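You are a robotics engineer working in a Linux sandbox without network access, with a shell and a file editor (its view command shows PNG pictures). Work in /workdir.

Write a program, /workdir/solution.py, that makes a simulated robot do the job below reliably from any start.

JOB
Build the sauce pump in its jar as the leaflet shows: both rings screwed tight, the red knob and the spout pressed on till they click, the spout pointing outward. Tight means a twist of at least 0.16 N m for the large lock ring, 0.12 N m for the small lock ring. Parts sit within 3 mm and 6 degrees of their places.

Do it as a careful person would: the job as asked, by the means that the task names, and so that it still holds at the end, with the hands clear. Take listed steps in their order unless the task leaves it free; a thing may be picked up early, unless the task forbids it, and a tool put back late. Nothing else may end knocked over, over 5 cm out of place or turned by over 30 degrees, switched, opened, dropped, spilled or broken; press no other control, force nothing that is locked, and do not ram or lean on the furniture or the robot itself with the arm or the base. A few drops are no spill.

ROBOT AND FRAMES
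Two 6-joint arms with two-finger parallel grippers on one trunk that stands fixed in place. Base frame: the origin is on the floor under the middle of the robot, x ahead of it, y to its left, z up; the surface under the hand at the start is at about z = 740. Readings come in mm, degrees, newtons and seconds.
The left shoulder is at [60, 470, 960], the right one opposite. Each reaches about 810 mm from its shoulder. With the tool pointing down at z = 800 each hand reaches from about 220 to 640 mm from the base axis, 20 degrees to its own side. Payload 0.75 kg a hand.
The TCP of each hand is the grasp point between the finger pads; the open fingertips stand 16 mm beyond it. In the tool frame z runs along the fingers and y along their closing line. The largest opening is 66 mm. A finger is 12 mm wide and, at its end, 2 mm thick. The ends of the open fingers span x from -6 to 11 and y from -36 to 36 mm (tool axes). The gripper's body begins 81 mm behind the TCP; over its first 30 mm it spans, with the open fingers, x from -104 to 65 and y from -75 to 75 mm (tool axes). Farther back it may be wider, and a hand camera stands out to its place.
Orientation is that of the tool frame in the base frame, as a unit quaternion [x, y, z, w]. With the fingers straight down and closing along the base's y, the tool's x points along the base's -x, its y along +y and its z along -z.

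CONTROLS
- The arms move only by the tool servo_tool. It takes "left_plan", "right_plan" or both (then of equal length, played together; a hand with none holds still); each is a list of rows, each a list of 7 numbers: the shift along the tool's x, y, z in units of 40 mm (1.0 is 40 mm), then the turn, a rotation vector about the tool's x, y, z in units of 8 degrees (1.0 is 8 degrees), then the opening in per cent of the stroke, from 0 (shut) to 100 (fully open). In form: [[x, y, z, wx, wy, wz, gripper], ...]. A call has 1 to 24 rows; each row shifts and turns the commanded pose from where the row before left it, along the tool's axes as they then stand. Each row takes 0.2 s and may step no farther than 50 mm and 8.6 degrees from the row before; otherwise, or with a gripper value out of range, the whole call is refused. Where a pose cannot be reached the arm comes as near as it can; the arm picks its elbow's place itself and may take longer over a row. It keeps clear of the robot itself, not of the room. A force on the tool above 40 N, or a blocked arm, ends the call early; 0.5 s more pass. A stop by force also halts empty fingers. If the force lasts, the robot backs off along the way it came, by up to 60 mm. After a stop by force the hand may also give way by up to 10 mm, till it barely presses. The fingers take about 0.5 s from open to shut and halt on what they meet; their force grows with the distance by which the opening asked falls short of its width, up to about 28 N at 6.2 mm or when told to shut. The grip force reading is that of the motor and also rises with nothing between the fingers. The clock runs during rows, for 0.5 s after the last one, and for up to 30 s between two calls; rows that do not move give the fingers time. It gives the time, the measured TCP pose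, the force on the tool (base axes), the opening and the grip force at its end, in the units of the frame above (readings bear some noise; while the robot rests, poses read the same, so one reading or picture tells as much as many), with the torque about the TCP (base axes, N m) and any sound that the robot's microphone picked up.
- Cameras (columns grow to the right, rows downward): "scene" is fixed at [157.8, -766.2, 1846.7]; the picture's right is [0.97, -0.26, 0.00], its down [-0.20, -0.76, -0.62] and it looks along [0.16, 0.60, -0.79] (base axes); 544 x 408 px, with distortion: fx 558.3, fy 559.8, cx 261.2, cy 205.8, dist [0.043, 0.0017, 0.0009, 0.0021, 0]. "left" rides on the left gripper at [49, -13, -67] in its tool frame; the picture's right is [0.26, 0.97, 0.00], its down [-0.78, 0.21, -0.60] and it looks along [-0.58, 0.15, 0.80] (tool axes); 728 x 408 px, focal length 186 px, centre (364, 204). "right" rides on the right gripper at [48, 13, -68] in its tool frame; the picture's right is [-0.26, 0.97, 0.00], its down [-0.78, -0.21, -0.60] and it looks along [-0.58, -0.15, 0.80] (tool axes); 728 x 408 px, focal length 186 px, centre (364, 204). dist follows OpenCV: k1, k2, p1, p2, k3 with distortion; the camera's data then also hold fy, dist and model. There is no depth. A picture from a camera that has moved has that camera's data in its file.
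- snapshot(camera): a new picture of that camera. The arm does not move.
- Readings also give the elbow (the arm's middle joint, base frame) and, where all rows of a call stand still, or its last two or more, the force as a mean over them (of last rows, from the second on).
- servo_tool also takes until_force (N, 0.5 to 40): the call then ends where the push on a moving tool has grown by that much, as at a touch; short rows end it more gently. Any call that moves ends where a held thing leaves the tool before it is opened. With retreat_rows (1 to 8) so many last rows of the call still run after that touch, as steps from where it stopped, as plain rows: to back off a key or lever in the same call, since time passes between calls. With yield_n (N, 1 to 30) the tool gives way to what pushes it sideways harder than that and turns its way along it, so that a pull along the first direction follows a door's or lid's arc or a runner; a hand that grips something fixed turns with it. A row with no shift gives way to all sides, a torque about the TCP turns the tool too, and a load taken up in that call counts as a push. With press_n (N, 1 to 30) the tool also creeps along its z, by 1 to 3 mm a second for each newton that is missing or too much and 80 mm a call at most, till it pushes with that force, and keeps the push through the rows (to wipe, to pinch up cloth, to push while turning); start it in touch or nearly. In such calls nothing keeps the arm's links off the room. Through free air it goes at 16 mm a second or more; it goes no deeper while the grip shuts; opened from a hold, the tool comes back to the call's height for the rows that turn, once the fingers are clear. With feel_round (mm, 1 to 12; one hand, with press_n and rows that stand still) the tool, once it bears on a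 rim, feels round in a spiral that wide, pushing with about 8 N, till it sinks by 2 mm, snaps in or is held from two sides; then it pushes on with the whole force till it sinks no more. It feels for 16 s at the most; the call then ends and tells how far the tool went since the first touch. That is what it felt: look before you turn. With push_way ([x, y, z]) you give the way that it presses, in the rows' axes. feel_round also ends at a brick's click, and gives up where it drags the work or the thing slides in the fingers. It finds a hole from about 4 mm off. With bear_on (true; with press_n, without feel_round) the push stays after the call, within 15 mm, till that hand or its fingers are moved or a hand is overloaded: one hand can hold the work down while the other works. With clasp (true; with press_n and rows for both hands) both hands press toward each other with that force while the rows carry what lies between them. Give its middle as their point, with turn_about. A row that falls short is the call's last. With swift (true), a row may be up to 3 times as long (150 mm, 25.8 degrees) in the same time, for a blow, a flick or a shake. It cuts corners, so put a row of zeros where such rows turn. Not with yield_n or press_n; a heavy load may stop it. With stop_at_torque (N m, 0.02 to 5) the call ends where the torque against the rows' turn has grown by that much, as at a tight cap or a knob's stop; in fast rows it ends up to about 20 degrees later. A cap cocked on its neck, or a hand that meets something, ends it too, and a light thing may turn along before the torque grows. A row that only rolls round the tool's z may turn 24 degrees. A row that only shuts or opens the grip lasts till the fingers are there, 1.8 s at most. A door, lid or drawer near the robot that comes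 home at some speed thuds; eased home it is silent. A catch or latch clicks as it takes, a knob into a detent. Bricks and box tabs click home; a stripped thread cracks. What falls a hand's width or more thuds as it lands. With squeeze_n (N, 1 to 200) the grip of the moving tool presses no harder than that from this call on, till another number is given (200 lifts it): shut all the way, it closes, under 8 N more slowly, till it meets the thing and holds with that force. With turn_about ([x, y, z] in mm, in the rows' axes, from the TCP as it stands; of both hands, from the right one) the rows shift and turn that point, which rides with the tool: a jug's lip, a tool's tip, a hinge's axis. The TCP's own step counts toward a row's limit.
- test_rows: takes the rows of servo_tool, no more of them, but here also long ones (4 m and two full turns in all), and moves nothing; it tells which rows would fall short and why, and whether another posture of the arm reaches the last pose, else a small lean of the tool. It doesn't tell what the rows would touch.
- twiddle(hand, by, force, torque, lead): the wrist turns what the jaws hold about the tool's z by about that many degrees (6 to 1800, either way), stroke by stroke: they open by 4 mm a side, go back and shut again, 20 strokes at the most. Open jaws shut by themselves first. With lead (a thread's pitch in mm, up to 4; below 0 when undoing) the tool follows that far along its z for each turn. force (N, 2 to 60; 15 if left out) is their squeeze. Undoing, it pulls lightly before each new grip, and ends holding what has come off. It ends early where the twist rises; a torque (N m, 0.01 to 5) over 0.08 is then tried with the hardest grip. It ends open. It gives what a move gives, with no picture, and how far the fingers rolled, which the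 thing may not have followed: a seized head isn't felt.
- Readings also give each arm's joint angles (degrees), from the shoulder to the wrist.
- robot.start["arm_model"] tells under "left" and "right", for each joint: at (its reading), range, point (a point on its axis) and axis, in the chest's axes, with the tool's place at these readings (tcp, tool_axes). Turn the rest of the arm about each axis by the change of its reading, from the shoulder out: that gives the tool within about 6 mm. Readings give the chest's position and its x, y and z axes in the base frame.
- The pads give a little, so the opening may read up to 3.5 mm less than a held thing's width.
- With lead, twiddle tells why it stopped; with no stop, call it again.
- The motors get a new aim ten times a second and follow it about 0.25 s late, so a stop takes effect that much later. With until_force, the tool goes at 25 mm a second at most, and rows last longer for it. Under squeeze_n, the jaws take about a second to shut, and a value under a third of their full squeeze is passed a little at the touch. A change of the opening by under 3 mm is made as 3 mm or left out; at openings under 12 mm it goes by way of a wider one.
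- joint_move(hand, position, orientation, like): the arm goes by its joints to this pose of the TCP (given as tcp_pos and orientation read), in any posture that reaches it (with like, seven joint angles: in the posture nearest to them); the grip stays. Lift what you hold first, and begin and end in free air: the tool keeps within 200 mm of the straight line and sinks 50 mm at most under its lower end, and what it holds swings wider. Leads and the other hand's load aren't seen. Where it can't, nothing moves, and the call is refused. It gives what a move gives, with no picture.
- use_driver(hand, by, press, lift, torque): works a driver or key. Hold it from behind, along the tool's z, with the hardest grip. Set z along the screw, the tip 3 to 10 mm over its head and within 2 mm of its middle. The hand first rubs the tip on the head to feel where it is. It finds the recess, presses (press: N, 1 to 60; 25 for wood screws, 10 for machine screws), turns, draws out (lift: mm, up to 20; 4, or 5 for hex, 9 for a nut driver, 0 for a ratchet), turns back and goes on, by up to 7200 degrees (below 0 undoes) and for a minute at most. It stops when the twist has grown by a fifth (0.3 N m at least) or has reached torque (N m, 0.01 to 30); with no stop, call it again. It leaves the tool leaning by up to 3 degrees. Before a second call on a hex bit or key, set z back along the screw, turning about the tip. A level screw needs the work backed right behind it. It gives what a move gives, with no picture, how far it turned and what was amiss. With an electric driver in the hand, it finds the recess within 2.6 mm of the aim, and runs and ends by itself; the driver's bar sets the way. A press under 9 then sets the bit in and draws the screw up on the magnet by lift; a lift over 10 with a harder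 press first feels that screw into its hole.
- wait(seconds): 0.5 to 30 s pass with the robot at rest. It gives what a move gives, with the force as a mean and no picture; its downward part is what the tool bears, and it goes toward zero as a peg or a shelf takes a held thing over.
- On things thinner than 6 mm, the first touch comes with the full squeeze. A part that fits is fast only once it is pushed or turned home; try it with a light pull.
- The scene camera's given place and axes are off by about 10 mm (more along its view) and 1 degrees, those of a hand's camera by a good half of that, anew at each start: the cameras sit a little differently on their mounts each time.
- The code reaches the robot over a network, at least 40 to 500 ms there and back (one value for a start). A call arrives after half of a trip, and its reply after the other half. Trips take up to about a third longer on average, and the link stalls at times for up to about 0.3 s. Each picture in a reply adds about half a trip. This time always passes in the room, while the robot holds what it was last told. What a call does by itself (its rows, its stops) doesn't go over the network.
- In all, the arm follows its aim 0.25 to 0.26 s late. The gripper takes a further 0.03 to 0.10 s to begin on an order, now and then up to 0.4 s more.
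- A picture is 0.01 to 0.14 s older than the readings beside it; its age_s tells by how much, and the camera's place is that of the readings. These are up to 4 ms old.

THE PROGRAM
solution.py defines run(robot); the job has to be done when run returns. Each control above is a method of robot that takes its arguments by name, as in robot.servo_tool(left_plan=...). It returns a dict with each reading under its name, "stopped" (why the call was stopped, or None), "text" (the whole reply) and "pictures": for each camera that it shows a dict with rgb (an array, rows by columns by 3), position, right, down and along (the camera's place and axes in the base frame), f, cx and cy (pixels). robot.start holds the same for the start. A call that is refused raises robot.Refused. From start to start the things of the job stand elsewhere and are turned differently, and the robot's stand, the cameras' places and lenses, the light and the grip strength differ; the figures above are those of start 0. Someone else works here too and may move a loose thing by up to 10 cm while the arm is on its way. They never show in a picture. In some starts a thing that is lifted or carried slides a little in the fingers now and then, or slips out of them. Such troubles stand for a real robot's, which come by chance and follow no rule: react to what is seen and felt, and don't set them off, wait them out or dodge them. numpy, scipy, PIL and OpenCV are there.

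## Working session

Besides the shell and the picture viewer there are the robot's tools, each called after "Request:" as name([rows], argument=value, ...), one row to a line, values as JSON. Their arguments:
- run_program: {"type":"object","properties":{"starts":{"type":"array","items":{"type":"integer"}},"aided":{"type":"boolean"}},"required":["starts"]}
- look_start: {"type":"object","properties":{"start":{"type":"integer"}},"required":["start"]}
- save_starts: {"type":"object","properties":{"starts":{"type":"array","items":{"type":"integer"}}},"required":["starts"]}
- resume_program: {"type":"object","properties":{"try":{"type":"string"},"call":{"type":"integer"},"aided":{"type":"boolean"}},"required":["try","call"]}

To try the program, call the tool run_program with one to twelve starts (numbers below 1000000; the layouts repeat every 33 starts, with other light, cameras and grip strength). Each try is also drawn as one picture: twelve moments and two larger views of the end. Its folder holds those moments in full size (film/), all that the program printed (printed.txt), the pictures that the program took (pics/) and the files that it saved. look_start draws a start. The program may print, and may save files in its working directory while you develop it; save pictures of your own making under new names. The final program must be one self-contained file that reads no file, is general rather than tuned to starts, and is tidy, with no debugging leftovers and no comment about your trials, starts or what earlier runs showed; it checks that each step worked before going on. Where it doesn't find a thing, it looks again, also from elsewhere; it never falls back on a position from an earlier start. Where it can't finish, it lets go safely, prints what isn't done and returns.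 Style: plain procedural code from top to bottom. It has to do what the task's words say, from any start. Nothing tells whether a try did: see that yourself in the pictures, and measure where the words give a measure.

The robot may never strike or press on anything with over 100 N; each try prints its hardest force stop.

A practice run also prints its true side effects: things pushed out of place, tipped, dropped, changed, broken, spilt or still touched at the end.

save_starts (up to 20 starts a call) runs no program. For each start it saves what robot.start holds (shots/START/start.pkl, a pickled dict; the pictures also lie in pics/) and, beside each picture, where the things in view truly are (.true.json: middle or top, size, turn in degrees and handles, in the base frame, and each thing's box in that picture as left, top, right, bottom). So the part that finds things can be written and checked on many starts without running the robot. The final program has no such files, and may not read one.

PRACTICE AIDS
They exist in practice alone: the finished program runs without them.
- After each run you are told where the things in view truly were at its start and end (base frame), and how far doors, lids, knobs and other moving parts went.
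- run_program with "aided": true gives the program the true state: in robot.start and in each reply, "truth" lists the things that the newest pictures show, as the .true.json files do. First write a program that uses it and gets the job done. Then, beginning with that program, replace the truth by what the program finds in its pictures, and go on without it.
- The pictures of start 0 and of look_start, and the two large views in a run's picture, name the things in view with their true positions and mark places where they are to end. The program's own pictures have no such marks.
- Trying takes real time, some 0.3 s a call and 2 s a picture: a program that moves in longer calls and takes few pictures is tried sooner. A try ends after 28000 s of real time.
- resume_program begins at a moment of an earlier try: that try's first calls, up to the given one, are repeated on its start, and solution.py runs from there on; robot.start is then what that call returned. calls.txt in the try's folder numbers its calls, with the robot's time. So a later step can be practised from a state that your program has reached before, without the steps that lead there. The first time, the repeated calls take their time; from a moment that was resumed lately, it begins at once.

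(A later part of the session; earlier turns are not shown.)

```bash
cd /workdir; cat src/h_jar.py src/i_build.py
```

```text
# ---------------------------------------------------------------- bringing the jar within reach

# A hand that points straight down works this far from its shoulder.
UPRIGHT_REACH = 548.0


def station_cost(jar):
    """How awkward the building is with the jar here, counted in extra moves of a part; endless if a ring could not be turned."""
    tubes = shoulder_distances(apply(jar, [[SMALL_TUBE, 0, 0], [-SMALL_TUBE, 0, 0]])).min(0).max()
    if tubes > UPRIGHT_REACH or mat_margin(apply(jar, SHAPES["jar"]["lines"][0])).min() < -6:
        return np.inf
    taking = 0.4 * (shoulder_distances(np.array([places[name][:3, 3] for name in GRIPS if name in places])) / 660) ** 14
    putting = 0.4 * (shoulder_distances(jar[:3, 3])[:, None] / 610) ** 14
    return (tubes / 545) ** 16 + np.minimum((taking + putting).min(0), 1.3 + taking.min(0) + putting.min()).sum()


def track_of(shift):
    """The space that the jar's base sweeps, in the jar's frame."""
    base = SHAPES["jar"]["lines"][0][:, :2]
    corners = np.vstack([base, base + (shift @ places["jar"][:3, :3])[:2]])
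    corners = corners[ConvexHull(corners).vertices]
    return solid(*(np.column_stack([corners, np.full(len(corners), z)]) for z in (-50.0, 300.0)))


def in_the_way(shift, clouds):
    """The things, given as flat clouds of points in the jar's frame, that the jar would come too near to on its way."""
    track, start, names = [track_of(shift)], [track_of(0 * UP)], []
    for name, cloud in clouds.items():
        passed = gap(cloud, track) < min(gap(cloud, start) - 1, 15)
        if passed or name in GRIPS and gap(cloud - shift @ places["jar"][:3, :3], start) < 22:
            names.append(name)
    return names


def pinch_for(shift):
    """A hand and a grasp on the jar's rim, from which the pull runs through the jar's middle."""
    jar, best = places["jar"], (np.inf, None, None)
    way, points = unit(shift @ jar[:3, :3])[:2], obstacles("jar")
    for axis, half, flat in ((0, 68.5, 22), (1, 43.5, 46)):
        aside = way[1 - axis] * half / max(abs(way[axis]), 1e-3)
        point = np.r_[np.roll([np.sign(way[axis]) * half, np.clip(aside, -flat, flat)], axis), 94]
        for hand in HANDS if abs(aside) < flat + 22 else []:
            for heading in (90 - 90 * axis, 270 - 90 * axis):
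                for lean in LEANS:
                    grasp = grasp_at(point, pointing(heading, lean))
                    cost = sum(pose_cost(hand, shifted(jar, share * shift) @ grasp, rise, 34, points) for share, rise in ((0, 46), (1, 40)))
                    best = min(best, (cost + (lean / 32) ** 2 + max(abs(aside) - flat, 0) / 6, hand, grasp), key=lambda found: found[0])
    return best


def choose_station(movable, slid):
    """Where to slide the jar: the shift, the parts to be moved first, the hand and its grasp; None if it can stay."""
    jar, options = places["jar"], []
    clouds = {"clutter": state["clutter"], **{name: apply(pose, skin(name)[::3]) for name, pose in places.items() if name != "jar"}}
    clouds = {name: apply(inverse(jar), cloud) * [1, 1, 0] for name, cloud in clouds.items()}
    for spot in make_scan([], (270, 520), (-300, 300), 12)["grid"].reshape(-1, 3):
        shift = (spot - jar[:3, 3]) * [1, 1, 0]
        cost = max(station_cost(shifted(jar, shift + miss * unit(shift))) for miss in (-8, 12))
        if cost < np.inf:
            names = in_the_way(shift, clouds)
            if set(names) <= movable:
                options.append((cost + len(names) + np.linalg.norm(shift) / 200 + 1 + 3 * slid, shift, names))
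    for cost, shift, names in sorted(options, key=lambda option: option[0]):
        if cost > station_cost(jar):
            break
        cost, hand, grasp = pinch_for(shift)
        if cost < np.inf:
            return shift, names, hand, grasp
    if station_cost(jar) == np.inf:
        raise RuntimeError("there is no way to bring the jar within reach")
    return None


def slide_jar(hand, grasp, shift):
    """The jar is too heavy to carry: the hand takes part of its weight and draws it along."""
    TAG[0] = 'slide'; log('SLIDE', hand, shift, ps(places["jar"] @ grasp))  #dev
    if not reach_for(hand, "jar", grasp, 30):
        return False
    if set_opening(hand, 0, squeeze_n=200) < 8:
        start, force = true_pose(hand), 9 * UP + 5 * unit(shift)
        for share in np.r_[np.linspace(0, 1, int(np.linalg.norm(shift) / 22) + 2), 1]:
            stopped = move(hand, shifted(start, share * shift), stride=8, force=force)
            miss = start[:3, 3] + share * shift - true_pose(hand)[:3, 3]
            log('   slid %.2f' % share, miss, 'force', force, 'read', arms[hand]["force"], arms[hand]["width"])  #dev
            force = force + 0.15 * miss * [1, 1, 0]
            if stopped or np.linalg.norm(miss) > 50 or not 0.8 < arms[hand]["width"] < 10:
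                break
        move(hand, make_pose([*true_pose(hand)[:2, 3], start[2, 3]], start[:3, :3]), stride=8, force=0 * UP)
        places["jar"] = shifted(places["jar"], (true_pose(hand) - start)[:3, 3] * [1, 1, 0])
    set_opening(hand, 26, rows=2)
    back_off(hand, 50)
    if sighted(hand, "jar") > 14:
        search("jar", middle_of("jar"))
    return True


def place_jar():
    """Clears the way for the jar and slides it to where the hands can work on it."""
    movable, slid = set(GRIPS), False
    for _ in range(16):
        station = choose_station(movable, slid)
        if station is None:
            return
        shift, names, hand, grasp = station
        log('STATION', places["jar"][:3, 3] + shift, names, hand)  #dev
        track = np.vstack([apply(shifted(places["jar"], share * shift), skin("jar")) for share in (0.25, 0.5, 0.75, 1)])
        if not names:
            slid |= slide_jar(hand, grasp, shift)
            continue
        name = uppermost(max(names, key=lambda name: np.ptp(SHAPES[name]["corners"], axis=0).max()))
        if not park(name, track):
            movable.discard(name)
    raise RuntimeError("the jar is not within reach")
# ---------------------------------------------------------------- building

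BODY_IN_JAR, ROD_TOP = 16.0, 197.5
# The steps of the leaflet. For each part, on the pump body: its tube, the heights at which it has to find
# its way in, the height at which it is let go and the height at which it ends.
STEPS = {
    "body": (0, [96], 0, 0),
    "large ball": (LARGE_TUBE, [TUBE_TOP], 136, 14),
    "small ball": (SMALL_TUBE, [TUBE_TOP], 136, 14),
    "spring": (LARGE_TUBE, [TUBE_TOP], 112, 37.5),
    "rod": (LARGE_TUBE, [TUBE_TOP], 84, 82.5),
    "lid": (0, [ROD_TOP, TUBE_TOP - 5, 97], 90, 90),
    "bush": (LARGE_TUBE, [ROD_TOP, TUBE_TOP], 124.7, 124.7),
    "large ring": (LARGE_TUBE, [ROD_TOP, 136], 119, 112),
    "small ring": (SMALL_TUBE, [TUBE_TOP], 119, 112),
    "first collar": (LARGE_TUBE, [ROD_TOP], 148.5, 147.5),
    "second collar": (LARGE_TUBE, [ROD_TOP], 158.8, 157.8),
    "spout": (SMALL_TUBE, [TUBE_TOP], 122, 116),
    "knob": (LARGE_TUBE, [ROD_TOP], 190, 186),
}
TIGHT = {"large ring": 0.16, "small ring": 0.12}
ROOMY = ("body", "large ball", "small ball")
ON_ROD = ("bush", "first collar", "second collar", "knob")


def pump_frame():
    return places["body"] if "body" in built else places["jar"] @ upright(0, 0, BODY_IN_JAR)


def station_of(name, height, yaw=0.0):
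    """The pose of a part on its way in; over the rod it follows the rod's top, which has some play."""
    pose = pump_frame() @ upright(STEPS[name][0], 0, height, yaw)
    if name in ON_ROD and height > ROD_TOP - 25:
        pose[:2, 3] = apply(places["rod"], [0, 0, 115])[:2]
    if name == "lid" and height < 110:
        pose = upright(*places["jar"][:2, 3], pose[2, 3], yaw_of(pose) + wrap(2 * (yaw_of(places["jar"]) - yaw_of(pose))) / 2)
    return pose


def height_of(name):
    return places[name][2, 3] - pump_frame()[2, 3]


def pump_shape(*more):
    """The tubes and what sits fast on them as one shape in the pump's frame, and the names of these parts."""
    names = [name for name in built if name in ("body", "bush", *TIGHT, *more)] or ["jar"]
    joined = {"solids": [], "sides": [], "lines": []}
    for name in names:
        pose = inverse(pump_frame()) @ places[name]
        joined["lines"] += [apply(pose, line) for line in SHAPES[name]["lines"]]
        for key in ("solids", "sides"):
            joined[key] += [solid(*(apply(pose, ring) for ring in piece["rings"])) for piece in SHAPES[name][key]]
    return make_shape(**joined), names


def refit_pump(views, shift):
    """Corrects the place of the jar and of all that is in it; returns the share of edges that were found."""
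    shares = []
    for (shape, names), spread, search in ((pump_shape("lid"), shift, 14), (pump_shape(), 1, 0)):
        frame = pump_frame()
        correction, share, count = fit_edges(shape, [frame] * len(views), views, [spread, spread, spread / 3, 0, 0, spread / 80], names, search)
        for name in ["jar", *built]:
            places[name] = frame @ correction @ inverse(frame) @ places[name]
            for view in views:
                view["things"][name] = places[name], SHAPES[name]["solids"]
        shares.append(share)
        log('   pump', ps(pump_frame()), 'moved', correction[:3, 3], 'share %.2f n %d' % (share, count))  #dev
    return shares[0]


def viewpoint(hand, pose):
    """A pose near the given one from which the camera sees the pump past the load."""
    arm, found = arms[hand], [(0, pose)]
    side, points, (shape, names) = unit(pose[:3, 1] * [1, 1, 0]), obstacles(), pump_shape()
    for ahead, aside in ((20, 0), (35, 0), (15, 45), (15, -45), (0, 90), (0, -90)):
        tool = shifted(pose, ahead * np.cross(side, UP) + aside * side + 6 * UP)
        if reach_margin(hand, tool) > 1 and room(hand, tool, arm["width"], points) > 5:
            things = {name: (tool @ arm["grip"] if name == arm["load"] else place, SHAPES[name]["solids"]) for name, place in places.items()}
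            view = {**state["view"], "tool": tool, "pose": tool @ arm["mount"], "width": arm["width"], "things": things}
            found.append((len(visible_edges(shape, pump_frame(), view, names)) / (1 + abs(aside) / 70 + ahead / 200), tool))
    return max(found, key=lambda item: item[0])[1]


def feel_in(hand):
    """Lets the hand feel round for the opening under its load."""
    way = true_pose(hand)[:3, :3].T @ -UP
    take_readings(state["robot"].servo_tool(**{hand + "_plan": [[0.0] * 7] * 4}, press_n=7, feel_round=4, push_way=way.tolist()))
    forget_command(hand)


def insert(hand, name, yaw):
    """Brings the held part over its place and lowers it, past each edge on its way, to where it is let go."""
    _, gates, release, _ = STEPS[name]
    TAG[0] = 'put ' + name  #dev
    go(hand, viewpoint(hand, tool_for(hand, station_of(name, gates[0] + HOVER, yaw))))
    views = []
    for shift in (3, 1):
        holds(hand)
        views.append(look(hand))
        refit_load(hand, views[-1])
        if shift > 1 or name not in ("body", "lid"):
            refit_pump(views, shift)
        if name in ON_ROD:
            refit("rod", views, [0.6, 0.6, 0.5, 0.02, 0.02, 0] if name == "bush" else [0.6, 0.6, 0.5, 0.006, 0.006, 0], 8)
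        move(hand, tool_for(hand, station_of(name, gates[0] + 11 + 2 * shift, yaw)), stride=15)
    for gate in gates:
        tip = arms[hand]["grip"][:3, 3]
        settle(hand, tool_for(hand, station_of(name, gate + 5, yaw)), tip, 1.5 if name in ROOMY else 0.6, (4,) if gate == gates[0] else (14, 5))
        say_gate(name, hand, gate)  #dev
        if release > gate:
            return
        move(hand, aim_at(hand, tool_for(hand, station_of(name, max(gate - 10, release), yaw)), tip), stride=7, force=0 * UP)
        log('   past gate %.1f' % height_of(name), arms[hand]["force"])  #dev
        if gate - release > 8 and height_of(name) > gate - 3.5:
            feel_in(hand)
            log('   felt %.1f' % height_of(name), arms[hand]["force"]); say_truth(name)  #dev
            if height_of(name) > gate - 3:
                raise RuntimeError("the %s does not go in" % name)
    holds(hand)
    move(hand, aim_at(hand, tool_for(hand, station_of(name, release, yaw)), tip), stride=9, force=-UP)
    if height_of(name) > release + 3:
        press(hand, 4)
    log('   down %.1f' % height_of(name), arms[hand]["force"]); say_truth(name)  #dev


def press(hand, force):
    """Pushes straight down from where the hand is; True if something clicks."""
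    move(hand, true_pose(hand), force=-force * UP)
    return bool(state["reply"].get("heard"))


def press_home(hand):
    """Pushes the held part down, harder and harder, till it clicks."""
    start = true_pose(hand)
    for force in (6, 12, 16, 20, 23, 26, 29, 0):
        stopped = move(hand, shifted(start, (true_pose(hand) - start)[2, 3] * UP), force=-force * UP)
        heard = state["reply"].get("heard")
        log('   pushed', force, stopped, heard, height_of(arms[hand]["load"]), arms[hand]["force"])  #dev
        if heard or stopped:
            move(hand, shifted(start, (true_pose(hand) - start)[2, 3] * UP), force=0 * UP)
            break
    return "snap" in str(heard) or "click" in str(heard)


def seat_error(hand, name):
    """Looks at a part that has been let go in its place; returns how far it stands above where it should end."""
    views = [look(hand)]
    pose = true_pose(hand)
    move(hand, raised(hand, shifted(pose, 45 * unit(np.cross(pose[:3, 1], UP))), pose[2, 3] + 10))
    views.append(look(hand))
    if name == "body":
        refit_pump(views, 2)
        share = refit(name, views, [2, 2, 3, 0.02, 0.02, 0.03])
    else:
        refit_pump(views, 2)
        share = refit(name, views, [0.7, 0.7, 4, 0.015, 0.015, 0 if name in ROUND else 0.01 if name == "lid" else 0.06])
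    log('   SEAT', name, '%.1f' % (height_of(name) - STEPS[name][3]), 'tilt %.1f' % tilt_of(places[name])); say_truth(name, 'jar', 'body')  #dev
    return height_of(name) - STEPS[name][3] if share > 0.15 else np.inf


def free_arc(hand, name, point, opening):
    """The hand upright over the point at the start of its widest free turn, and that turn in degrees."""
    points, start = obstacles(name, "body"), make_pose(point, pointing(0))
    start = start @ upright(0, 0, 0, np.radians(-160) - readings_for(hand, start)[5])
    best, run = (start, 0), 0
    for angle in range(0, 321, 10):
        pose = start @ upright(0, 0, 0, np.radians(angle))
        run = run + 10 if reach_margin(hand, shifted(pose, 30 * UP)) > 0 and room(hand, pose, opening, points) > -3 else 0
        best = max(best, (pose @ upright(0, 0, 0, np.radians(10 - run)), run - 10), key=lambda found: found[1])
    return best


def screw(name):
    """Turns a ring down stroke by stroke until it takes well over the twist that counts as tight."""
    opening, height = GRIPS[name][1] + 10, {"large ring": 142, "small ring": 133}[name]
    hand = nearest_hand(places[name][:3, 3])
    start, arc = free_arc(hand, name, station_of(name, height)[:3, 3], opening)
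    TAG[0] = 'screw ' + name; log('SCREW', name, hand, arc)  #dev
    if arc < 60:
        raise RuntimeError("there is no room to turn the %s" % name)
    make_way(hand)
    arms[hand]["opening"] = opening
    go(hand, raised(hand, start, start[2, 3] + (85 if name == "large ring" else 40)))
    move(hand, shifted(start, 35 * UP), stride=15)
    refit_pump([look(hand)], 2)
    start[:3, 3] = station_of(name, height)[:3, 3]
    turned, stopped = 0, None
    while not stopped and turned < 1700:
        settle(hand, start, 0 * UP, 1.3, () if turned else (20, 6))
        set_opening(hand, 0, squeeze_n=20)
        before, rest = arms[hand]["joints"][5], state["reply"][hand + "_moment"][2]
        stopped = roll(hand, arc, 16, stop_at_torque=1.4 * TIGHT[name])
        turned += np.degrees(arms[hand]["joints"][5] - before)
        log('   stroke', turned, stopped, 'moment', rest, state["reply"][hand + "_moment"], arms[hand]["force"], arms[hand]["width"]); say_truth(name, 'jar')  #dev
        for _ in range(6 if stopped else 0):
            roll(hand, 1.5, 1)
            log('   more', np.degrees(arms[hand]["joints"][5] - before), state["reply"][hand + "_moment"])  #dev
            if state["reply"][hand + "_moment"][2] > TIGHT[name] + 0.14:
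                break
        set_opening(hand, opening)
        roll(hand, -np.degrees(arms[hand]["joints"][5] - before), 23)
    back_off(hand, 85 if name == "large ring" else 45)
    if not stopped:
        raise RuntimeError("the %s does not get tight" % name)
    return hand


def press_spout():
    """Takes the loose spout from above, turns it outward and presses it home."""
    goal, points, ways = station_of("spout", height_of("spout")), obstacles("spout"), []
    for hand in HANDS:
        for heading, lean in [(heading, lean) for heading in (0, 180) for lean in (0, 12, -12, 24, -24)]:
            grasp = grasp_at([0, 0, 26], pointing(heading, lean))
            cost = sum(pose_cost(hand, pose @ grasp, 60, 37, points) for pose in (places["spout"], goal))
            ways.append((cost + abs(lean) / 5, hand, grasp))
    cost, hand, grasp = min(ways, key=lambda way: way[0])
    TAG[0] = 'press spout'; log('PRESS SPOUT', hand, cost, ps(goal @ grasp))  #dev
    if cost == np.inf:
        raise RuntimeError("the spout cannot be taken from above")
    make_way(hand)
    arms[hand]["opening"] = 50
    go(hand, shifted(places["spout"] @ grasp, 62 * UP))
    views = [look(hand)]
    refit_pump(views, 2)
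    refit("spout", views, [1, 1, 1.5, 0.03, 0.03, 0.06])
    settle(hand, places["spout"] @ grasp, within=0.8, heights=(40, 20, 5))
    grip(hand, "spout", grasp, 23)
    refit_load(hand, look(hand))
    move(hand, tool_for(hand, station_of("spout", height_of("spout"))), stride=8, force=-2 * UP)
    clicked = press_home(hand)
    let_go(hand)
    return hand, clicked


def take(name):
    """Picks a part up so that it can go to its place, by way of a free spot if need be; returns the hand and its yaw there."""
    _, gates, release, _ = STEPS[name]
    angles = ANY if name in ROUND else {"body": (0, 180), "lid": (0,), "spout": range(-75, 76, 15)}[name]
    for _ in range(5):
        onward = turns_of(station_of(name, release), angles), gates[0] - release
        way = plan(name, places[name], *onward)
        if way and pick(name, way):
            return way["hand"], yaw_of(way["goal"]) - yaw_of(pump_frame())
        if not way: log('RELAY', name)  #dev
        if not (way or any(park(name, between=between, onward=onward) for between in (False, True)[::1 if name not in ROUND else -1])
                or any(map(park, loose_neighbours(name, 35)))):
            break
    raise RuntimeError("the %s cannot be picked up" % name)


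def install(name):
    hand, yaw = take(name)
    insert(hand, name, yaw)
    clicked = name != "knob" or press_home(hand)
    let_go(hand)
    places[name] = station_of(name, STEPS[name][3] + 6 * (name in ("spout", *TIGHT)), yaw)
    if name in TIGHT:
        seat_error(hand, name)
        checkpoint('loose ' + name)  #dev
        hand = screw(name)
        places[name] = station_of(name, STEPS[name][3])
    if name == "spout":
        checkpoint('loose ' + name)  #dev
        hand, clicked = press_spout()
    if name not in ("large ball", "small ball", "spring"):
        error = seat_error(hand, name)
        if name == "body":
            places[name] = upright(*places[name][:3, 3], yaw_of(places[name]))
        elif name != "rod":
            places[name] = station_of(name, STEPS[name][3])
    built.append(name)
    checkpoint(name)  #dev


def look_round(robot):
    """Calibrates the hand cameras and finds the parts, the mat and what else stands on it."""
    start_arms(robot)
    views = [view_of(hand, robot.start["pictures"][hand]) for hand in HANDS] + survey(FIRST_SURVEY)
    if calibrate(views) < 600:
        views += survey(FIRST_SURVEY[::-1])
        calibrate(views)
    views += survey(SECOND_SURVEY)
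    guesses = find_parts(views)
    state["table"] = np.median([pose[2, 3] for name, pose in places.items() if name != "spout"])
    find_clutter(views)
    for name in [name for name in guesses if name != "drying block"]:
        search(name, middle_of(name, guesses[name]))
        find_clutter(views)
    for name in places: log('FOUND', name, ps(places[name])); say_truth(name)  #dev
    checkpoint('survey')  #dev
```

```bash
cd /workdir; cat dev/wrap.py dev/aid.py dev/sim.py dev/offl.py dev/gates.py dev/lg.sh dev/ed.py dev/rec.py; ls dev runs | head -150; df -h . | tail -1
```

```text
import pickle as _pk, time as _time, traceback as _tb
np.set_printoptions(precision=2, suppress=True, linewidth=200)
def log(*a):
    with open('log.txt', 'a') as f: print('%6.1f #%d' % (state.get('reply', {}).get('clock', 0), _N[0]), *a, file=f)
_N = [0]; _T = {}; TAG = ['']
def _keep(r, name, kw):
    d = dict(r); d['tag'] = TAG[0]; d['call'] = (name, kw); d['n'] = _N[0]
    d['arms'] = {h: {k: v for k, v in arms[h].items() } for h in HANDS}; d['places'] = dict(places); d['built'] = list(built)
    with open('rec.pkl', 'ab') as f: _pk.dump(d, f)
    seen = set()
    for t in r.get('truth') or []:
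        n = t['name'] + (' 2' if t['name'] in seen else ''); seen.add(t['name']); _T[n] = t
class _Proxy:
    def __init__(s, robot):
        s._r = robot; s.start = robot.start; s.Refused = robot.Refused; _keep(robot.start, 'start', {})
    def __getattr__(s, name):
        def call(**kw):
            r = getattr(s._r, name)(**kw); _N[0] += 1; _keep(r, name, kw)
            extra = [l for l in r['text'].split('\n') if l and not l.startswith(('left_', 'right_', 'clock', 'chest', 'left joints', 'right joints'))]
            if name != 'snapshot' and (extra or r['stopped']): log('   >>', name, r['stopped'], extra)
            return r
        return call
def run(robot):
    t = _time.time()
    try: main(_Proxy(robot))
    except Exception:
        log(_tb.format_exc()); print(_tb.format_exc().splitlines()[-1][:200])
    log('real time', round(_time.time() - t))
import os as _os
NAMES = {'pump jar': 'jar', 'pump body': 'body', 'large valve ball': 'large ball', 'small valve ball': 'small ball', 'pump spring': 'spring',
         'piston rod': 'rod', 'pump lid': 'lid', 'guide bush': 'bush', 'portion collar': 'first collar', 'portion collar 2': 'second collar',
         'large lock ring': 'large ring', 'small lock ring': 'small ring', 'plunger knob': 'knob', 'pump spout': 'spout'}
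def truth_places(T):
    clutter = [np.zeros((0, 3))]
    for n, t in T.items():
        c = np.array(t['centre'], float); yaw = np.radians(t['yaw'])
        if n in NAMES:
            m = NAMES[n]
            places[m] = upright(c[0], c[1], 740, 0 if m in ROUND else yaw)
            if m == 'spout':
                R = turn(2, yaw) @ turn(0, np.radians(t['tilt'])); places[m] = make_pose(c - R @ [31, 0, 33], R)
        elif max(t['size']) < 200:
            g = np.stack(np.meshgrid(*[np.linspace(-s / 2, s / 2, int(s / 8) + 2) for s in t['size']]), -1).reshape(-1, 3)
            clutter.append(apply(upright(*c, yaw), g))
    state['clutter'] = np.vstack(clutter)
def checkpoint(tag=''):
    d = ({k: v for k, v in state.items() if k != 'robot'}, arms, places, built)
    _pk.dump(d, open('ck_%d.pkl' % _N[0], 'wb')); log('CHECKPOINT', tag)
def restore(robot, path):
    s, a, p, b = _pk.load(open(path, 'rb')); state.update(s); state['robot'] = robot
    for h in HANDS: arms[h].update(a[h])
    places.update(p); built.extend(b); _N[0] = int(path.split('_')[-1][:-4])
def say_truth(*names):
    for n, m in NAMES.items():
        if m in names and n in _T: log('      truth', m, _T[n]['centre'], 'yaw', _T[n]['yaw'], 'tilt', _T[n]['tilt'])
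def ps(pose): return '%s yaw %.1f tilt %.1f' % (pose[:3, 3], np.degrees(yaw_of(pose)), tilt_of(pose))
def start_number(): return int(_os.getcwd().split('start')[-1])
def cached_survey(robot):
    s = start_number()
    V, T, A = _pk.load(open('/workdir/tmp/sv_%d.pkl' % s, 'rb'))
    p, _, state['clutter'], state['mat'], state['mat tone'] = _pk.load(open('/workdir/tmp/det_%d.pkl' % s, 'rb'))
    for h in HANDS: arms[h].update(A[h]); arms[h].update(_pk.load(open('/workdir/tmp/cmd.pkl', 'rb'))[s][h])
    places.update(p); state.update(robot=robot, view=V[0]); _T.update(T); _N[0] = 46
    state['table'] = np.median([places[n][2, 3] for n in ROUND])
    take_readings(robot.start if 'clock' in robot.start else robot.wait(seconds=0.5))
def truth_of(m):
    ts = [_T[n] for n in _T if NAMES.get(n) == m or 'collar' in m and 'collar' in n]
    return min(ts, key=lambda t: np.linalg.norm(t['centre'] - middle_of(m))) if ts else None
def say_truth(*names):
    for m in names:
        t = truth_of(m) if m in places else next((_T[n] for n in _T if NAMES.get(n) == m), None)
        if t: log('      truth', m, t['centre'], 'yaw', t['yaw'], 'tilt', t['tilt'])
def say_gate(name, hand, gate):
    t, b = truth_of(name), truth_of('body' if built else 'jar')
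    if not (t and b): return log('   GATE', name, gate)
    B = upright(*b['centre'][:2], 756, np.radians(b['yaw']))
    if np.cos(yaw_of(B) - yaw_of(pump_frame())) < 0: B = B @ upright(0, 0, 0, np.pi)
    m = apply(inverse(pump_frame()) @ places[name], (31, 0, 33) if name == 'spout' else SHAPES[name]['middle'])
    e = np.array(t['centre']) - apply(B, m); y = unit(true_pose(hand)[:3, 1] * [1, 1, 0])
    log('   GATE', name, gate, 'err', np.array([e @ np.cross(y, UP), e @ y, e[2]]), 'tilt', t['tilt'], 'lean %.0f' % (lean_of(true_pose(hand)) * -np.sign(true_pose(hand)[2, 0])))
"""kinematic dry run of the whole plan on cached layouts"""
exec(open("/workdir/dev/offl.py").read())
import traceback
cv2.setNumThreads(1)
TAG=['']; LOG=[]; VERB='-v' in sys.argv
def log(*a):
    if a and str(a[0]).split()[0] in ('PICK','PARK','SLIDE','STATION','RELAY','SCREW','PRESS'):
        LOG.append(a)
        if VERB: print(*a)
def say_truth(*a): pass
def checkpoint(*a): pass
def say_gate(*a): pass
PLAY=PLAY*0; SAG=SAG*0; STIFFNESS=STIFFNESS*1e6
def send(commands,**o):
    for h,p in commands.items():
        arms[h]['command']=p[-1]; arms[h]['joints']=joints_for(h,p[-1]); arms[h]['lag']=np.zeros(6)
        if arms[h]['load']: places[arms[h]['load']]=true_pose(h)@arms[h]['grip']
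        else: arms[h]['width']=arms[h]['opening'] or 3
    return 'torque' if 'stop_at_torque' in o else None
def look(h): return {'things':{}}
def sighted(h,n): return 0
def holds(h): arms[h]['width']=arms[h]['span']
def refit_load(*a): pass
def refit(*a): return 1
def refit_pump(*a): return 1
def search(*a): pass
def draw(s):
    im=np.full((330,620,3),255,np.uint8); f=lambda p:np.column_stack([310-p[:,1]/2,330-(p[:,0]-160)/2]).astype(int)
    def dots(p,c):
        q=f(p); q=q[(q>=0).all(1)&(q<[620,330]).all(1)]; im[q[:,1],q[:,0]]=c
    dots(state['clutter'],(150,150,150)); g=make_scan([],(160,820),(-620,620),2)['grid'].reshape(-1,3); dots(g[abs(mat_margin(g))<1.2],(0,160,0))
    for n,P in places.items():
        dots(apply(P,skin(n)),(255,0,0) if n=='jar' else (0,0,255) if 'block' in n else (0,0,0))
        if n not in built: cv2.putText(im,''.join(w[:2] for w in n.split()),tuple(f(P[None,:3,3])[0]+[6,-6]),0,.35,(160,0,160),1)
    cv2.imwrite(f'/workdir/tmp/sim_{s}.png',im[...,::-1]); pickle.dump((dict(places),list(built)),open(f'/workdir/tmp/sim_{s}.pkl','wb'))
for s in [int(a) for a in sys.argv[1:] if a.isdigit()]:
    det(s); LOG.clear(); state['reply']={h+k:np.zeros(3) for h in HANDS for k in('_moment','_finger_force')}; state['reply']['heard']='snap'; t=time.time(); err=''
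    for h in HANDS: arms[h]['lag']=np.zeros(6)
    try:
        place_jar()
        for n in STEPS: install(n)
    except Exception as e:
        err='FAIL '+repr(e)+' at '+TAG[0]
        draw(s)
        if VERB or not isinstance(e,RuntimeError): traceback.print_exc()
    print(s,'%.0fs'%(time.time()-t),places['jar'][:2,3].round(),'parks',[a[1] for a in LOG if a[0]=='PARK'],'relays',[a[1] for a in LOG if a[0]=='RELAY'],'arcs',[a[3] for a in LOG if a[0]=='SCREW'],
          'hard',[(a[1],a[3][5:]) for a in LOG if a[0]=='PICK' and float(a[3][5:])>17],err,flush=True)
import sys, time; sys.path.insert(0,'/workdir/dev')
from rec import *
import glob
for _f in sorted(glob.glob('/workdir/src/[a-y]_*.py')): exec(compile(open(_f).read(),_f,'exec'),globals())
np.set_printoptions(precision=2, suppress=True, linewidth=200)
def old_views(R, usecam=False):
    out=[]; last=None
    for h in HANDS:
        arms[h].update(shoulder=np.array([60.,470 if h=='left' else -470,960]),offsets=np.zeros(6),base=np.zeros(3))
        arms[h]['given mount']=arms[h]['mount']=inverse(read_pose(R[0],h))@camera_pose(R[0]['pictures'][h])
        ms=[inverse(read_pose(R[i-1],h))@camera_pose(r['pictures'][h]) for i,r in enumerate(R) if i and h in r['pictures'] and 'clock' in R[i-1]]
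        arms[h]['given mount']=arms[h]['mount']=make_pose(np.median([m[:3,3] for m in ms],0),Rotation.from_matrix([m[:3,:3] for m in ms]).mean().as_matrix())
    for r in R:
        if 'clock' in r: last=r
        for h,p in r['pictures'].items():
            if h=='scene': continue
            T=camera_pose(p)@inverse(arms[h]['given mount'])
            if not usecam: T[:3,3]=last[h+'_tcp_pos']
            out.append(place_view(dict(hand=h,rgb=p['rgb'],f=p['f'],centre=np.array([p['cx']-.5,p['cy']-.5]),joints=joints_for(h,T),tag=r['tag'],things={},truth=r.get('truth'),width=last[h+'_grip_width'])))
    return out
def check_marks(V,truth):
    E=[]
    for t in truth:
        if t['name'] not in ('portion collar','plunger knob','guide bush'): continue
        c=np.array(t['centre']); c[2]=np.mean(t['foot_top_z']); A=np.zeros((3,3));b=np.zeros(3);n=0
        for v in V:
            im=v['rgb'].astype(float); r,g,bl=im[...,0],im[...,1],im[...,2]
            m={'portion collar':(r>g*1.02)&(g>bl*1.9)&(g>r*.6)&(r>60),'plunger knob':(r>1.7*g)&(r>50),'guide bush':(bl>g*1.15)&(bl>1.5*r)&(bl>30)}[t['name']]
            u=project(v,c); k,lab,st,ce=cv2.connectedComponentsWithStats(m.astype(np.uint8))
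            if k<2 or not(30<u[0]<700 and 20<u[1]<150): continue
            i=1+np.argmin(np.linalg.norm(ce[1:]-u,axis=1))
            if np.linalg.norm(ce[i]-u)>5 or st[i,4]<40: continue
            d=v['pose'][:3,:3]@pixel_rays(v,st[i,:2]+st[i,2:4]/2-.5); P=np.eye(3)-np.outer(d,d); A+=P;b+=P@v['pose'][:3,3];n+=1
        if n>3: E.append(np.linalg.solve(A,b)-c)
    return np.array(E)
REF={26:{'left':[.87,.02,.01,1.33,3.34,-1.44,-.93,-2.27,2.32,-.18,.11,-.33],'right':[1.54,.08,-.05,-.42,-3.52,2.48,-6.59,-.15,-.88,.57,-.65,.63]},
     0:{'left':[.03,-.15,-.11,-1.16,-.83,-1.74,-4.57,7.63,1.66,.55,-.26,-.4],'right':[.86,-.05,-.01,-3.36,.47,.47,-.06,-2.62,-3.93,.21,-.11,0]}}
def use_ref(s,V):
    for h in HANDS:
        v=np.array(REF[s][h],float); v[:6]=np.radians(v[:6]); v[9:]=np.radians(v[9:])
        arms[h]['offsets']=v[:6]; arms[h]['mount']=arms[h]['given mount']@small_pose(v[6:])
    for v in V: place_view(v)
def crop(v,c,r,n=400,gamma=0.7):
    u=project(v,np.array(c,float)); d=np.linalg.norm(np.array(c)-v['pose'][:3,3]); R=r*v['f']/((np.array(c)-v['pose'][:3,3])@v['pose'][:3,2]); k=n/2/R
    M=np.array([[k,0,n/2-k*u[0]],[0,k,n/2-k*u[1]]])
    im=cv2.warpAffine(v['rgb'],M,(n,n),flags=cv2.INTER_CUBIC)
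    return (255*(im/255.)**gamma).astype(np.uint8),M
def reset_cal():
    for h in HANDS: arms[h].update(offsets=np.zeros(6),base=np.zeros(3),mount=arms[h]['given mount'])
def show_cal():
    for h in HANDS:
        m=inverse(arms[h]['given mount'])@arms[h]['mount']
        print(' ',h[0],np.degrees(arms[h]['offsets']),m[:3,3],np.degrees(Rotation.from_matrix(m[:3,:3]).as_rotvec()))
class _Rob: pass
def new_views(R, cal=None):
    rob=_Rob(); rob.start=R[0]; start_arms(rob); out=[]
    if cal:
        for h in HANDS: arms[h].update(cal[h])
    for r in R:
        if 'clock' in r: take_readings(r)
        for h,p in r['pictures'].items():
            if h!='scene': out.append({**view_of(h,p),'tag':r['tag'],'truth':r.get('truth'),'n':r['n']})
    return out
import pickle
NAMES = {'pump jar': 'jar', 'pump body': 'body', 'large valve ball': 'large ball', 'small valve ball': 'small ball', 'pump spring': 'spring',
         'piston rod': 'rod', 'pump lid': 'lid', 'guide bush': 'bush', 'portion collar': 'first collar', 'portion collar 2': 'second collar',
         'large lock ring': 'large ring', 'small lock ring': 'small ring', 'plunger knob': 'knob', 'pump spout': 'spout'}
def log(*a): pass
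def ps(pose): return '%s yaw %.1f tilt %.1f' % (pose[:3, 3], np.degrees(yaw_of(pose)), tilt_of(pose))
def sv(s):
    V,T,A=pickle.load(open(f'/workdir/tmp/sv_{s}.pkl','rb')); places.clear(); built.clear()
    for h in HANDS: arms[h].update(A[h])
    state['view']=V[0]
    return V,{NAMES.get(k,k):t for k,t in T.items()}
def det(s):
    V,T=sv(s); p,_,state['clutter'],state['mat'],state['mat tone']=pickle.load(open(f'/workdir/tmp/det_{s}.pkl','rb')); places.update(p); return V,T
"""gates.py run : errors of pump and part at the first gate, in the survey's gauge"""
from show import *
import re
def truth_dict(R,i):
    T={}
    for r in R[:i+1]:
        seen=set()
        for t in r.get('truth') or []:
            n=t['name']+(' 2' if t['name'] in seen else ''); seen.add(t['name']); T[n]=t
    return T
def tr(T,name,near):
    ts=[T[n] for n in T if NAMES.get(n)==name or 'collar' in name and 'collar' in n]
    return min(ts,key=lambda t:np.linalg.norm(t['centre']-near))
def first_ck(run,s):
    return pickle.load(open(sorted(glob.glob('../runs/%03d_start%d/ck_*.pkl'%(run,s)),key=lambda p:int(p.split('_')[-1][:-4]))[0],'rb'))
def gauge(R,ck):
    T=truth_dict(R,44); A=[];B=[]
    for n,P in ck[2].items():
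        if n in ROUND or n in('jar','lid'):
            m=apply(P,SHAPES[n]['middle']); A.append(tr(T,n,m)['centre'][:2]); B.append(m[:2])
    A,B=np.array(A),np.array(B); a,b=A-A.mean(0),B-B.mean(0); th=np.arctan2((a[:,0]*b[:,1]-a[:,1]*b[:,0]).sum(),(a*b).sum())
    G=upright(0,0,0,th); G[:2,3]=B.mean(0)-G[:2,:2]@A.mean(0); G[2,3]=ck[0]['table']-740
    return G
if __name__=='__main__':
  run=int(sys.argv[1]); S={}
  for d in sorted(glob.glob('../runs/%03d_start*'%run)):
    s=int(d.split('start')[-1]); R=load(run,s); ck=first_ck(run,s); G=gauge(R,ck); seen=set(); print(s,'table %.1f'%ck[0]['table'],end='; ')
    for n,name in re.findall(r'#(\d+) +GATE ([a-z ]+) \d',open(d+'/log.txt').read()):
        if name in seen or name in('body','spout'): continue
        seen.add(name); i=[k for k,r in enumerate(R) if r['n']==int(n)][0]; restore_at(R,i+1); T=truth_dict(R,i)
        h=[h for h in HANDS if arms[h]['load']][0]; y=unit(true_pose(h)[:3,1]*[1,1,0]); F=np.array([np.cross(y,UP),y,UP])
        m=middle_of(name); e1=F@(m-apply(G,tr(T,name,m)['centre'])); e2=F@(apply(places['body'],[0,0,66])-apply(G,T['pump body']['centre']))
        S.setdefault(name,[]).append(np.r_[e1,e2,e1-e2])
  print()
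  for k,v in S.items(): v=np.array(v); print('%-13s'%k,'part',v[:,:3].mean(0).round(1),v[:,:3].std(0).round(1),'pump',v[:,3:6].mean(0).round(1),v[:,3:6].std(0).round(1),'rel',v[:,6:].mean(0).round(1),v[:,6:].std(0).round(1))
#!/bin/sh
# lg.sh run start from to : log lines between two call numbers
awk -v a=$3 -v b=$4 '{n=substr($2,2)+0} $2 ~ /^#/ && n>=a && n<=b' /workdir/runs/$(printf %03d $1)_start$2/log.txt | grep -v -e FOUND -e CHECKP | sed 's/  */ /g' | cut -c1-${5:-170}
def sub(p,a,b,n=1):
    p='/workdir/src/'+p if '/' not in p else p
    s=open(p).read(); assert s.count(a)>=1,('missing',p,a[:60]); assert n==0 or s.count(a)==n,('count',s.count(a),a[:60]); open(p,'w').write(s.replace(a,b))
def fn(p,name,text):
    """replace a top-level function"""
    import re
    p='/workdir/src/'+p; s=open(p).read(); m=re.search(r'^(@cache\n)?def %s\(.*?(?=\n\n\n|\Z)'%name,s,re.S|re.M); assert m,name
    rest=s[m.end():]
    open(p,'w').write(s[:m.start()]+text.strip('\n')+(rest if rest.strip() else '\n') if text.strip() else s[:m.start()]+rest.lstrip('\n'))
import pickle, glob, numpy as np, cv2
def rundir(run, start=None):
    return sorted(glob.glob(f'/workdir/runs/{run:03d}_start{"*" if start is None else start}'))[0]
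def load(run, start=None):
    out = []
    with open(rundir(run, start) + '/rec.pkl', 'rb') as f:
        while True:
            try: out.append(pickle.load(f))
            except EOFError: break
    return out
def pics(recs):
    return [(r['tag'], c, p, r) for r in recs for c, p in r['pictures'].items()]
def montage(ims, cols, path, scale=1, labels=None):
    ims = [cv2.resize(i, None, fx=scale, fy=scale, interpolation=cv2.INTER_CUBIC) if scale != 1 else i.copy() for i in ims]
    h = max(i.shape[0] for i in ims); w = max(i.shape[1] for i in ims)
    W = np.zeros((h * -(-len(ims) // cols), w * cols, 3), np.uint8)
    for k, i in enumerate(ims):
        i = np.ascontiguousarray(i)
        if labels: cv2.putText(i, str(labels[k]), (3, 14), 0, 0.5, (255, 255, 0), 1)
        W[k // cols * h:k // cols * h + i.shape[0], k % cols * w:k % cols * w + i.shape[1]] = i
    cv2.imwrite(path, W[..., ::-1])
dev:
aid.py
ba.py
build.sh
dimfit.py
e1.py
e10.py
e11.py
e12.py
e13.py
e14.py
e15.py
e16.py
e17.py
e18.py
e19.py
e2.py
e20.py
e3.py
e4.py
e5.py
e6.py
e7.py
e8.py
e9.py
ed.py
fitkin.py
gates.py
ins.py
joints.py
layouts.py
lg.sh
lib0.py
lib1.py
offl.py
par.sh
prep.py
prep2.py
rec.py
res.sh
rows.py
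show.py
sim.py
slips.py
t1.py
t10.py
t11.py
t12.py
t13.py
t14.py
t2.py
t20.py
t21.py
t22.py
t23.py
t24.py
t25.py
t26.py
t27.py
t28.py
t29.py
t3.py
t30.py
t31.py
t32.py
t33.py
t34.py
t35.py
t36.py
t37.py
t38.py
t39.py
t4.py
t40.py
t41.py
t42.py
t43.py
t44.py
t45.py
t5.py
t6.py
t7.py
t8.py
t9.py
tq.py
tr.py
wrap.py
zoom.py

runs:
003_start4
004_start26
005_start26
006_start26
007_start0
007_start26
008_start0
008_start26
009_start0
010_start0
011_start5
012_start0
012_start11
012_start26
012_start3
013_start0
014_start0
015_start0
016_start0
017_start0
018_start0
019_start0
020_start0
021_start0
022_start0
023_start0
024_start0
025_start3
026_start26
027_start100
027_start101
027_start99
028_start102
028_start103
028_start104
028_start105
028_start106
028_start107
028_start108
028_start109
028_start110
028_start111
029_start112
029_start113
029_start114
029_start115
029_start116
029_start117
029_start118
029_start119
029_start120
029_start121
030_start122
030_start123
030_start124
030_start125
030_start126
030_start127
030_start128
030_start129
/dev/vda        252G  9.0G   73G  12% /
```

```bash
cd /workdir/dev; cat show.py | head -60; sed -i 's/restore_at(R,i+1); T=truth_dict(R,i)/restore_at(R,i if "ball" in name else i+1); T=truth_dict(R,i)/' gates.py; timeout 500 python3 gates.py 38
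```

```text
"""show.py run start n1 n2 ... [-r raw] [-z zoom radius px] : pictures with the model as it stood after them"""
from offl import *
def restore_at(R,i):
    r=R[i]
    for h in HANDS: arms[h].update(r['arms'][h])
    places.clear(); places.update(r.get('places',{}))
def view_at(R,n,after=False):
    i=[k for k,r in enumerate(R) if r['n']==n][0]
    restore_at(R,i); state['reply']=[r for r in R[:i+1] if 'clock' in r][-1]
    for h in HANDS:
        arms[h].setdefault('base',np.zeros(3)); arms[h]['width']=state['reply'][h+'_grip_width']
    h=[c for c in R[i]['pictures'] if c!='scene'][0]
    if after and i+1<len(R) and 'places' in R[i+1]: places.update(R[i+1]['places'])
    return view_of(h,R[i]['pictures'][h])
def overlay(v,raw=False,k=2,box=(170,0,570,330),names=None):
    x0,y0,x1,y1=box; im=cv2.resize(v['rgb'][y0:y1,x0:x1],None,fx=k,fy=k,interpolation=cv2.INTER_CUBIC); im=(255*(im/255.)**.7).astype(np.uint8)
    if not raw:
        for nm in names or places:
            P=places[nm]
            if np.linalg.norm(P[:3,3]-v['pose'][:3,3])>330: continue
            e=visible_edges(SHAPES[nm],P,v,[nm])
            for p in (project(v,apply(P,e[:,:3]))-[x0,y0]+.5)*k-.5: cv2.circle(im,(int(p[0]*16),int(p[1]*16)),14,(255,0,255),-1,cv2.LINE_AA,4)
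    return im
if __name__=='__main__':
    a=sys.argv[1:]; R=load(int(a[0]),int(a[1])); ns=[int(x) for x in a[2:] if x.isdigit()]
    box=(0,0,728,408) if '-f' in a else (240,100,520,330) if '-z' in a else (170,40,590,408); k=1 if '-f' in a else 2.5 if '-z' in a else 1.7
    ims=[overlay(view_at(R,n,True),'-r' in a,k,box) for n in ns]
    montage(ims,min(len(ims),2),'/workdir/tmp/o.png',labels=ns)
100 table 741.0; 103 table 740.7; 104 table 740.8; 106 table 740.5; 107 table 740.0; 99 table 741.0; 
large ball    part [ 0.8 -0.6  1.4] [1.  1.  3.2] pump [ 0.5 -0.  -1.5] [0.8 0.4 0.9] rel [ 0.2 -0.6  2.8] [1.  0.8 3.1]
small ball    part [-0.7 -0.5  4.2] [1.1 0.8 1.4] pump [ 0.7 -0.2 -1.4] [0.8 0.4 0.8] rel [-1.3 -0.3  5.7] [0.7 0.8 1.2]
spring        part [ 1.6 -0.1 -1.7] [0.5 0.7 0.2] pump [ 0.4 -0.3 -1.5] [0.8 0.7 0.9] rel [ 1.2  0.2 -0.2] [1.  0.3 0.9]
rod           part [ 2.2  0.3 -2.3] [1.2 0.8 0.8] pump [ 0.8 -0.2 -1.6] [0.9 0.5 0.8] rel [ 1.3  0.6 -0.6] [0.8 0.4 1.1]
lid           part [ 0.   0.2 -0.2] [1.6 0.7 0.6] pump [ 0.4  0.4 -1.7] [1.2 1.1 0.8] rel [-0.3 -0.2  1.5] [0.8 0.5 0.7]
bush          part [ 1.   0.4 -0.1] [0.7 0.8 1.8] pump [ 0.6  0.  -0.7] [0.8 0.5 0.9] rel [0.4 0.4 0.6] [0.3 0.6 1.9]
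large ring    part [-0.2 -0.2  0.5] [1.  1.  1.5] pump [-0.5  0.   0.6] [0.8 0.8 0.8] rel [ 0.3 -0.2 -0.1] [1.4 0.9 1.6]
small ring    part [ 1.3 -0.5 -0.7] [0.5 0.4 1. ] pump [ 0.1 -0.2  0.6] [0.4 0.7 0.9] rel [ 1.2 -0.3 -1.3] [0.7 0.4 0.8]
first collar  part [ 1.9  0.2 -1.7] [1.4 0.5 1. ] pump [-0.2 -0.1  0.1] [0.9 0.6 0.7] rel [ 2.1  0.3 -1.8] [1.2 0.8 1. ]
second collar part [ 1.2 -0.2 -0.8] [1.4 1.1 1.8] pump [-0.2 -0.7  0.8] [0.7 0.5 0.5] rel [ 1.5  0.5 -1.6] [1.  0.6 1.6]
knob          part [-0.6 -0.8  0.7] [0.9 0.7 1.4] pump [-0.6 -0.2 -0.1] [0.5 0.3 1.1] rel [-0.  -0.6  0.8] [0.9 0.8 0.7]
```

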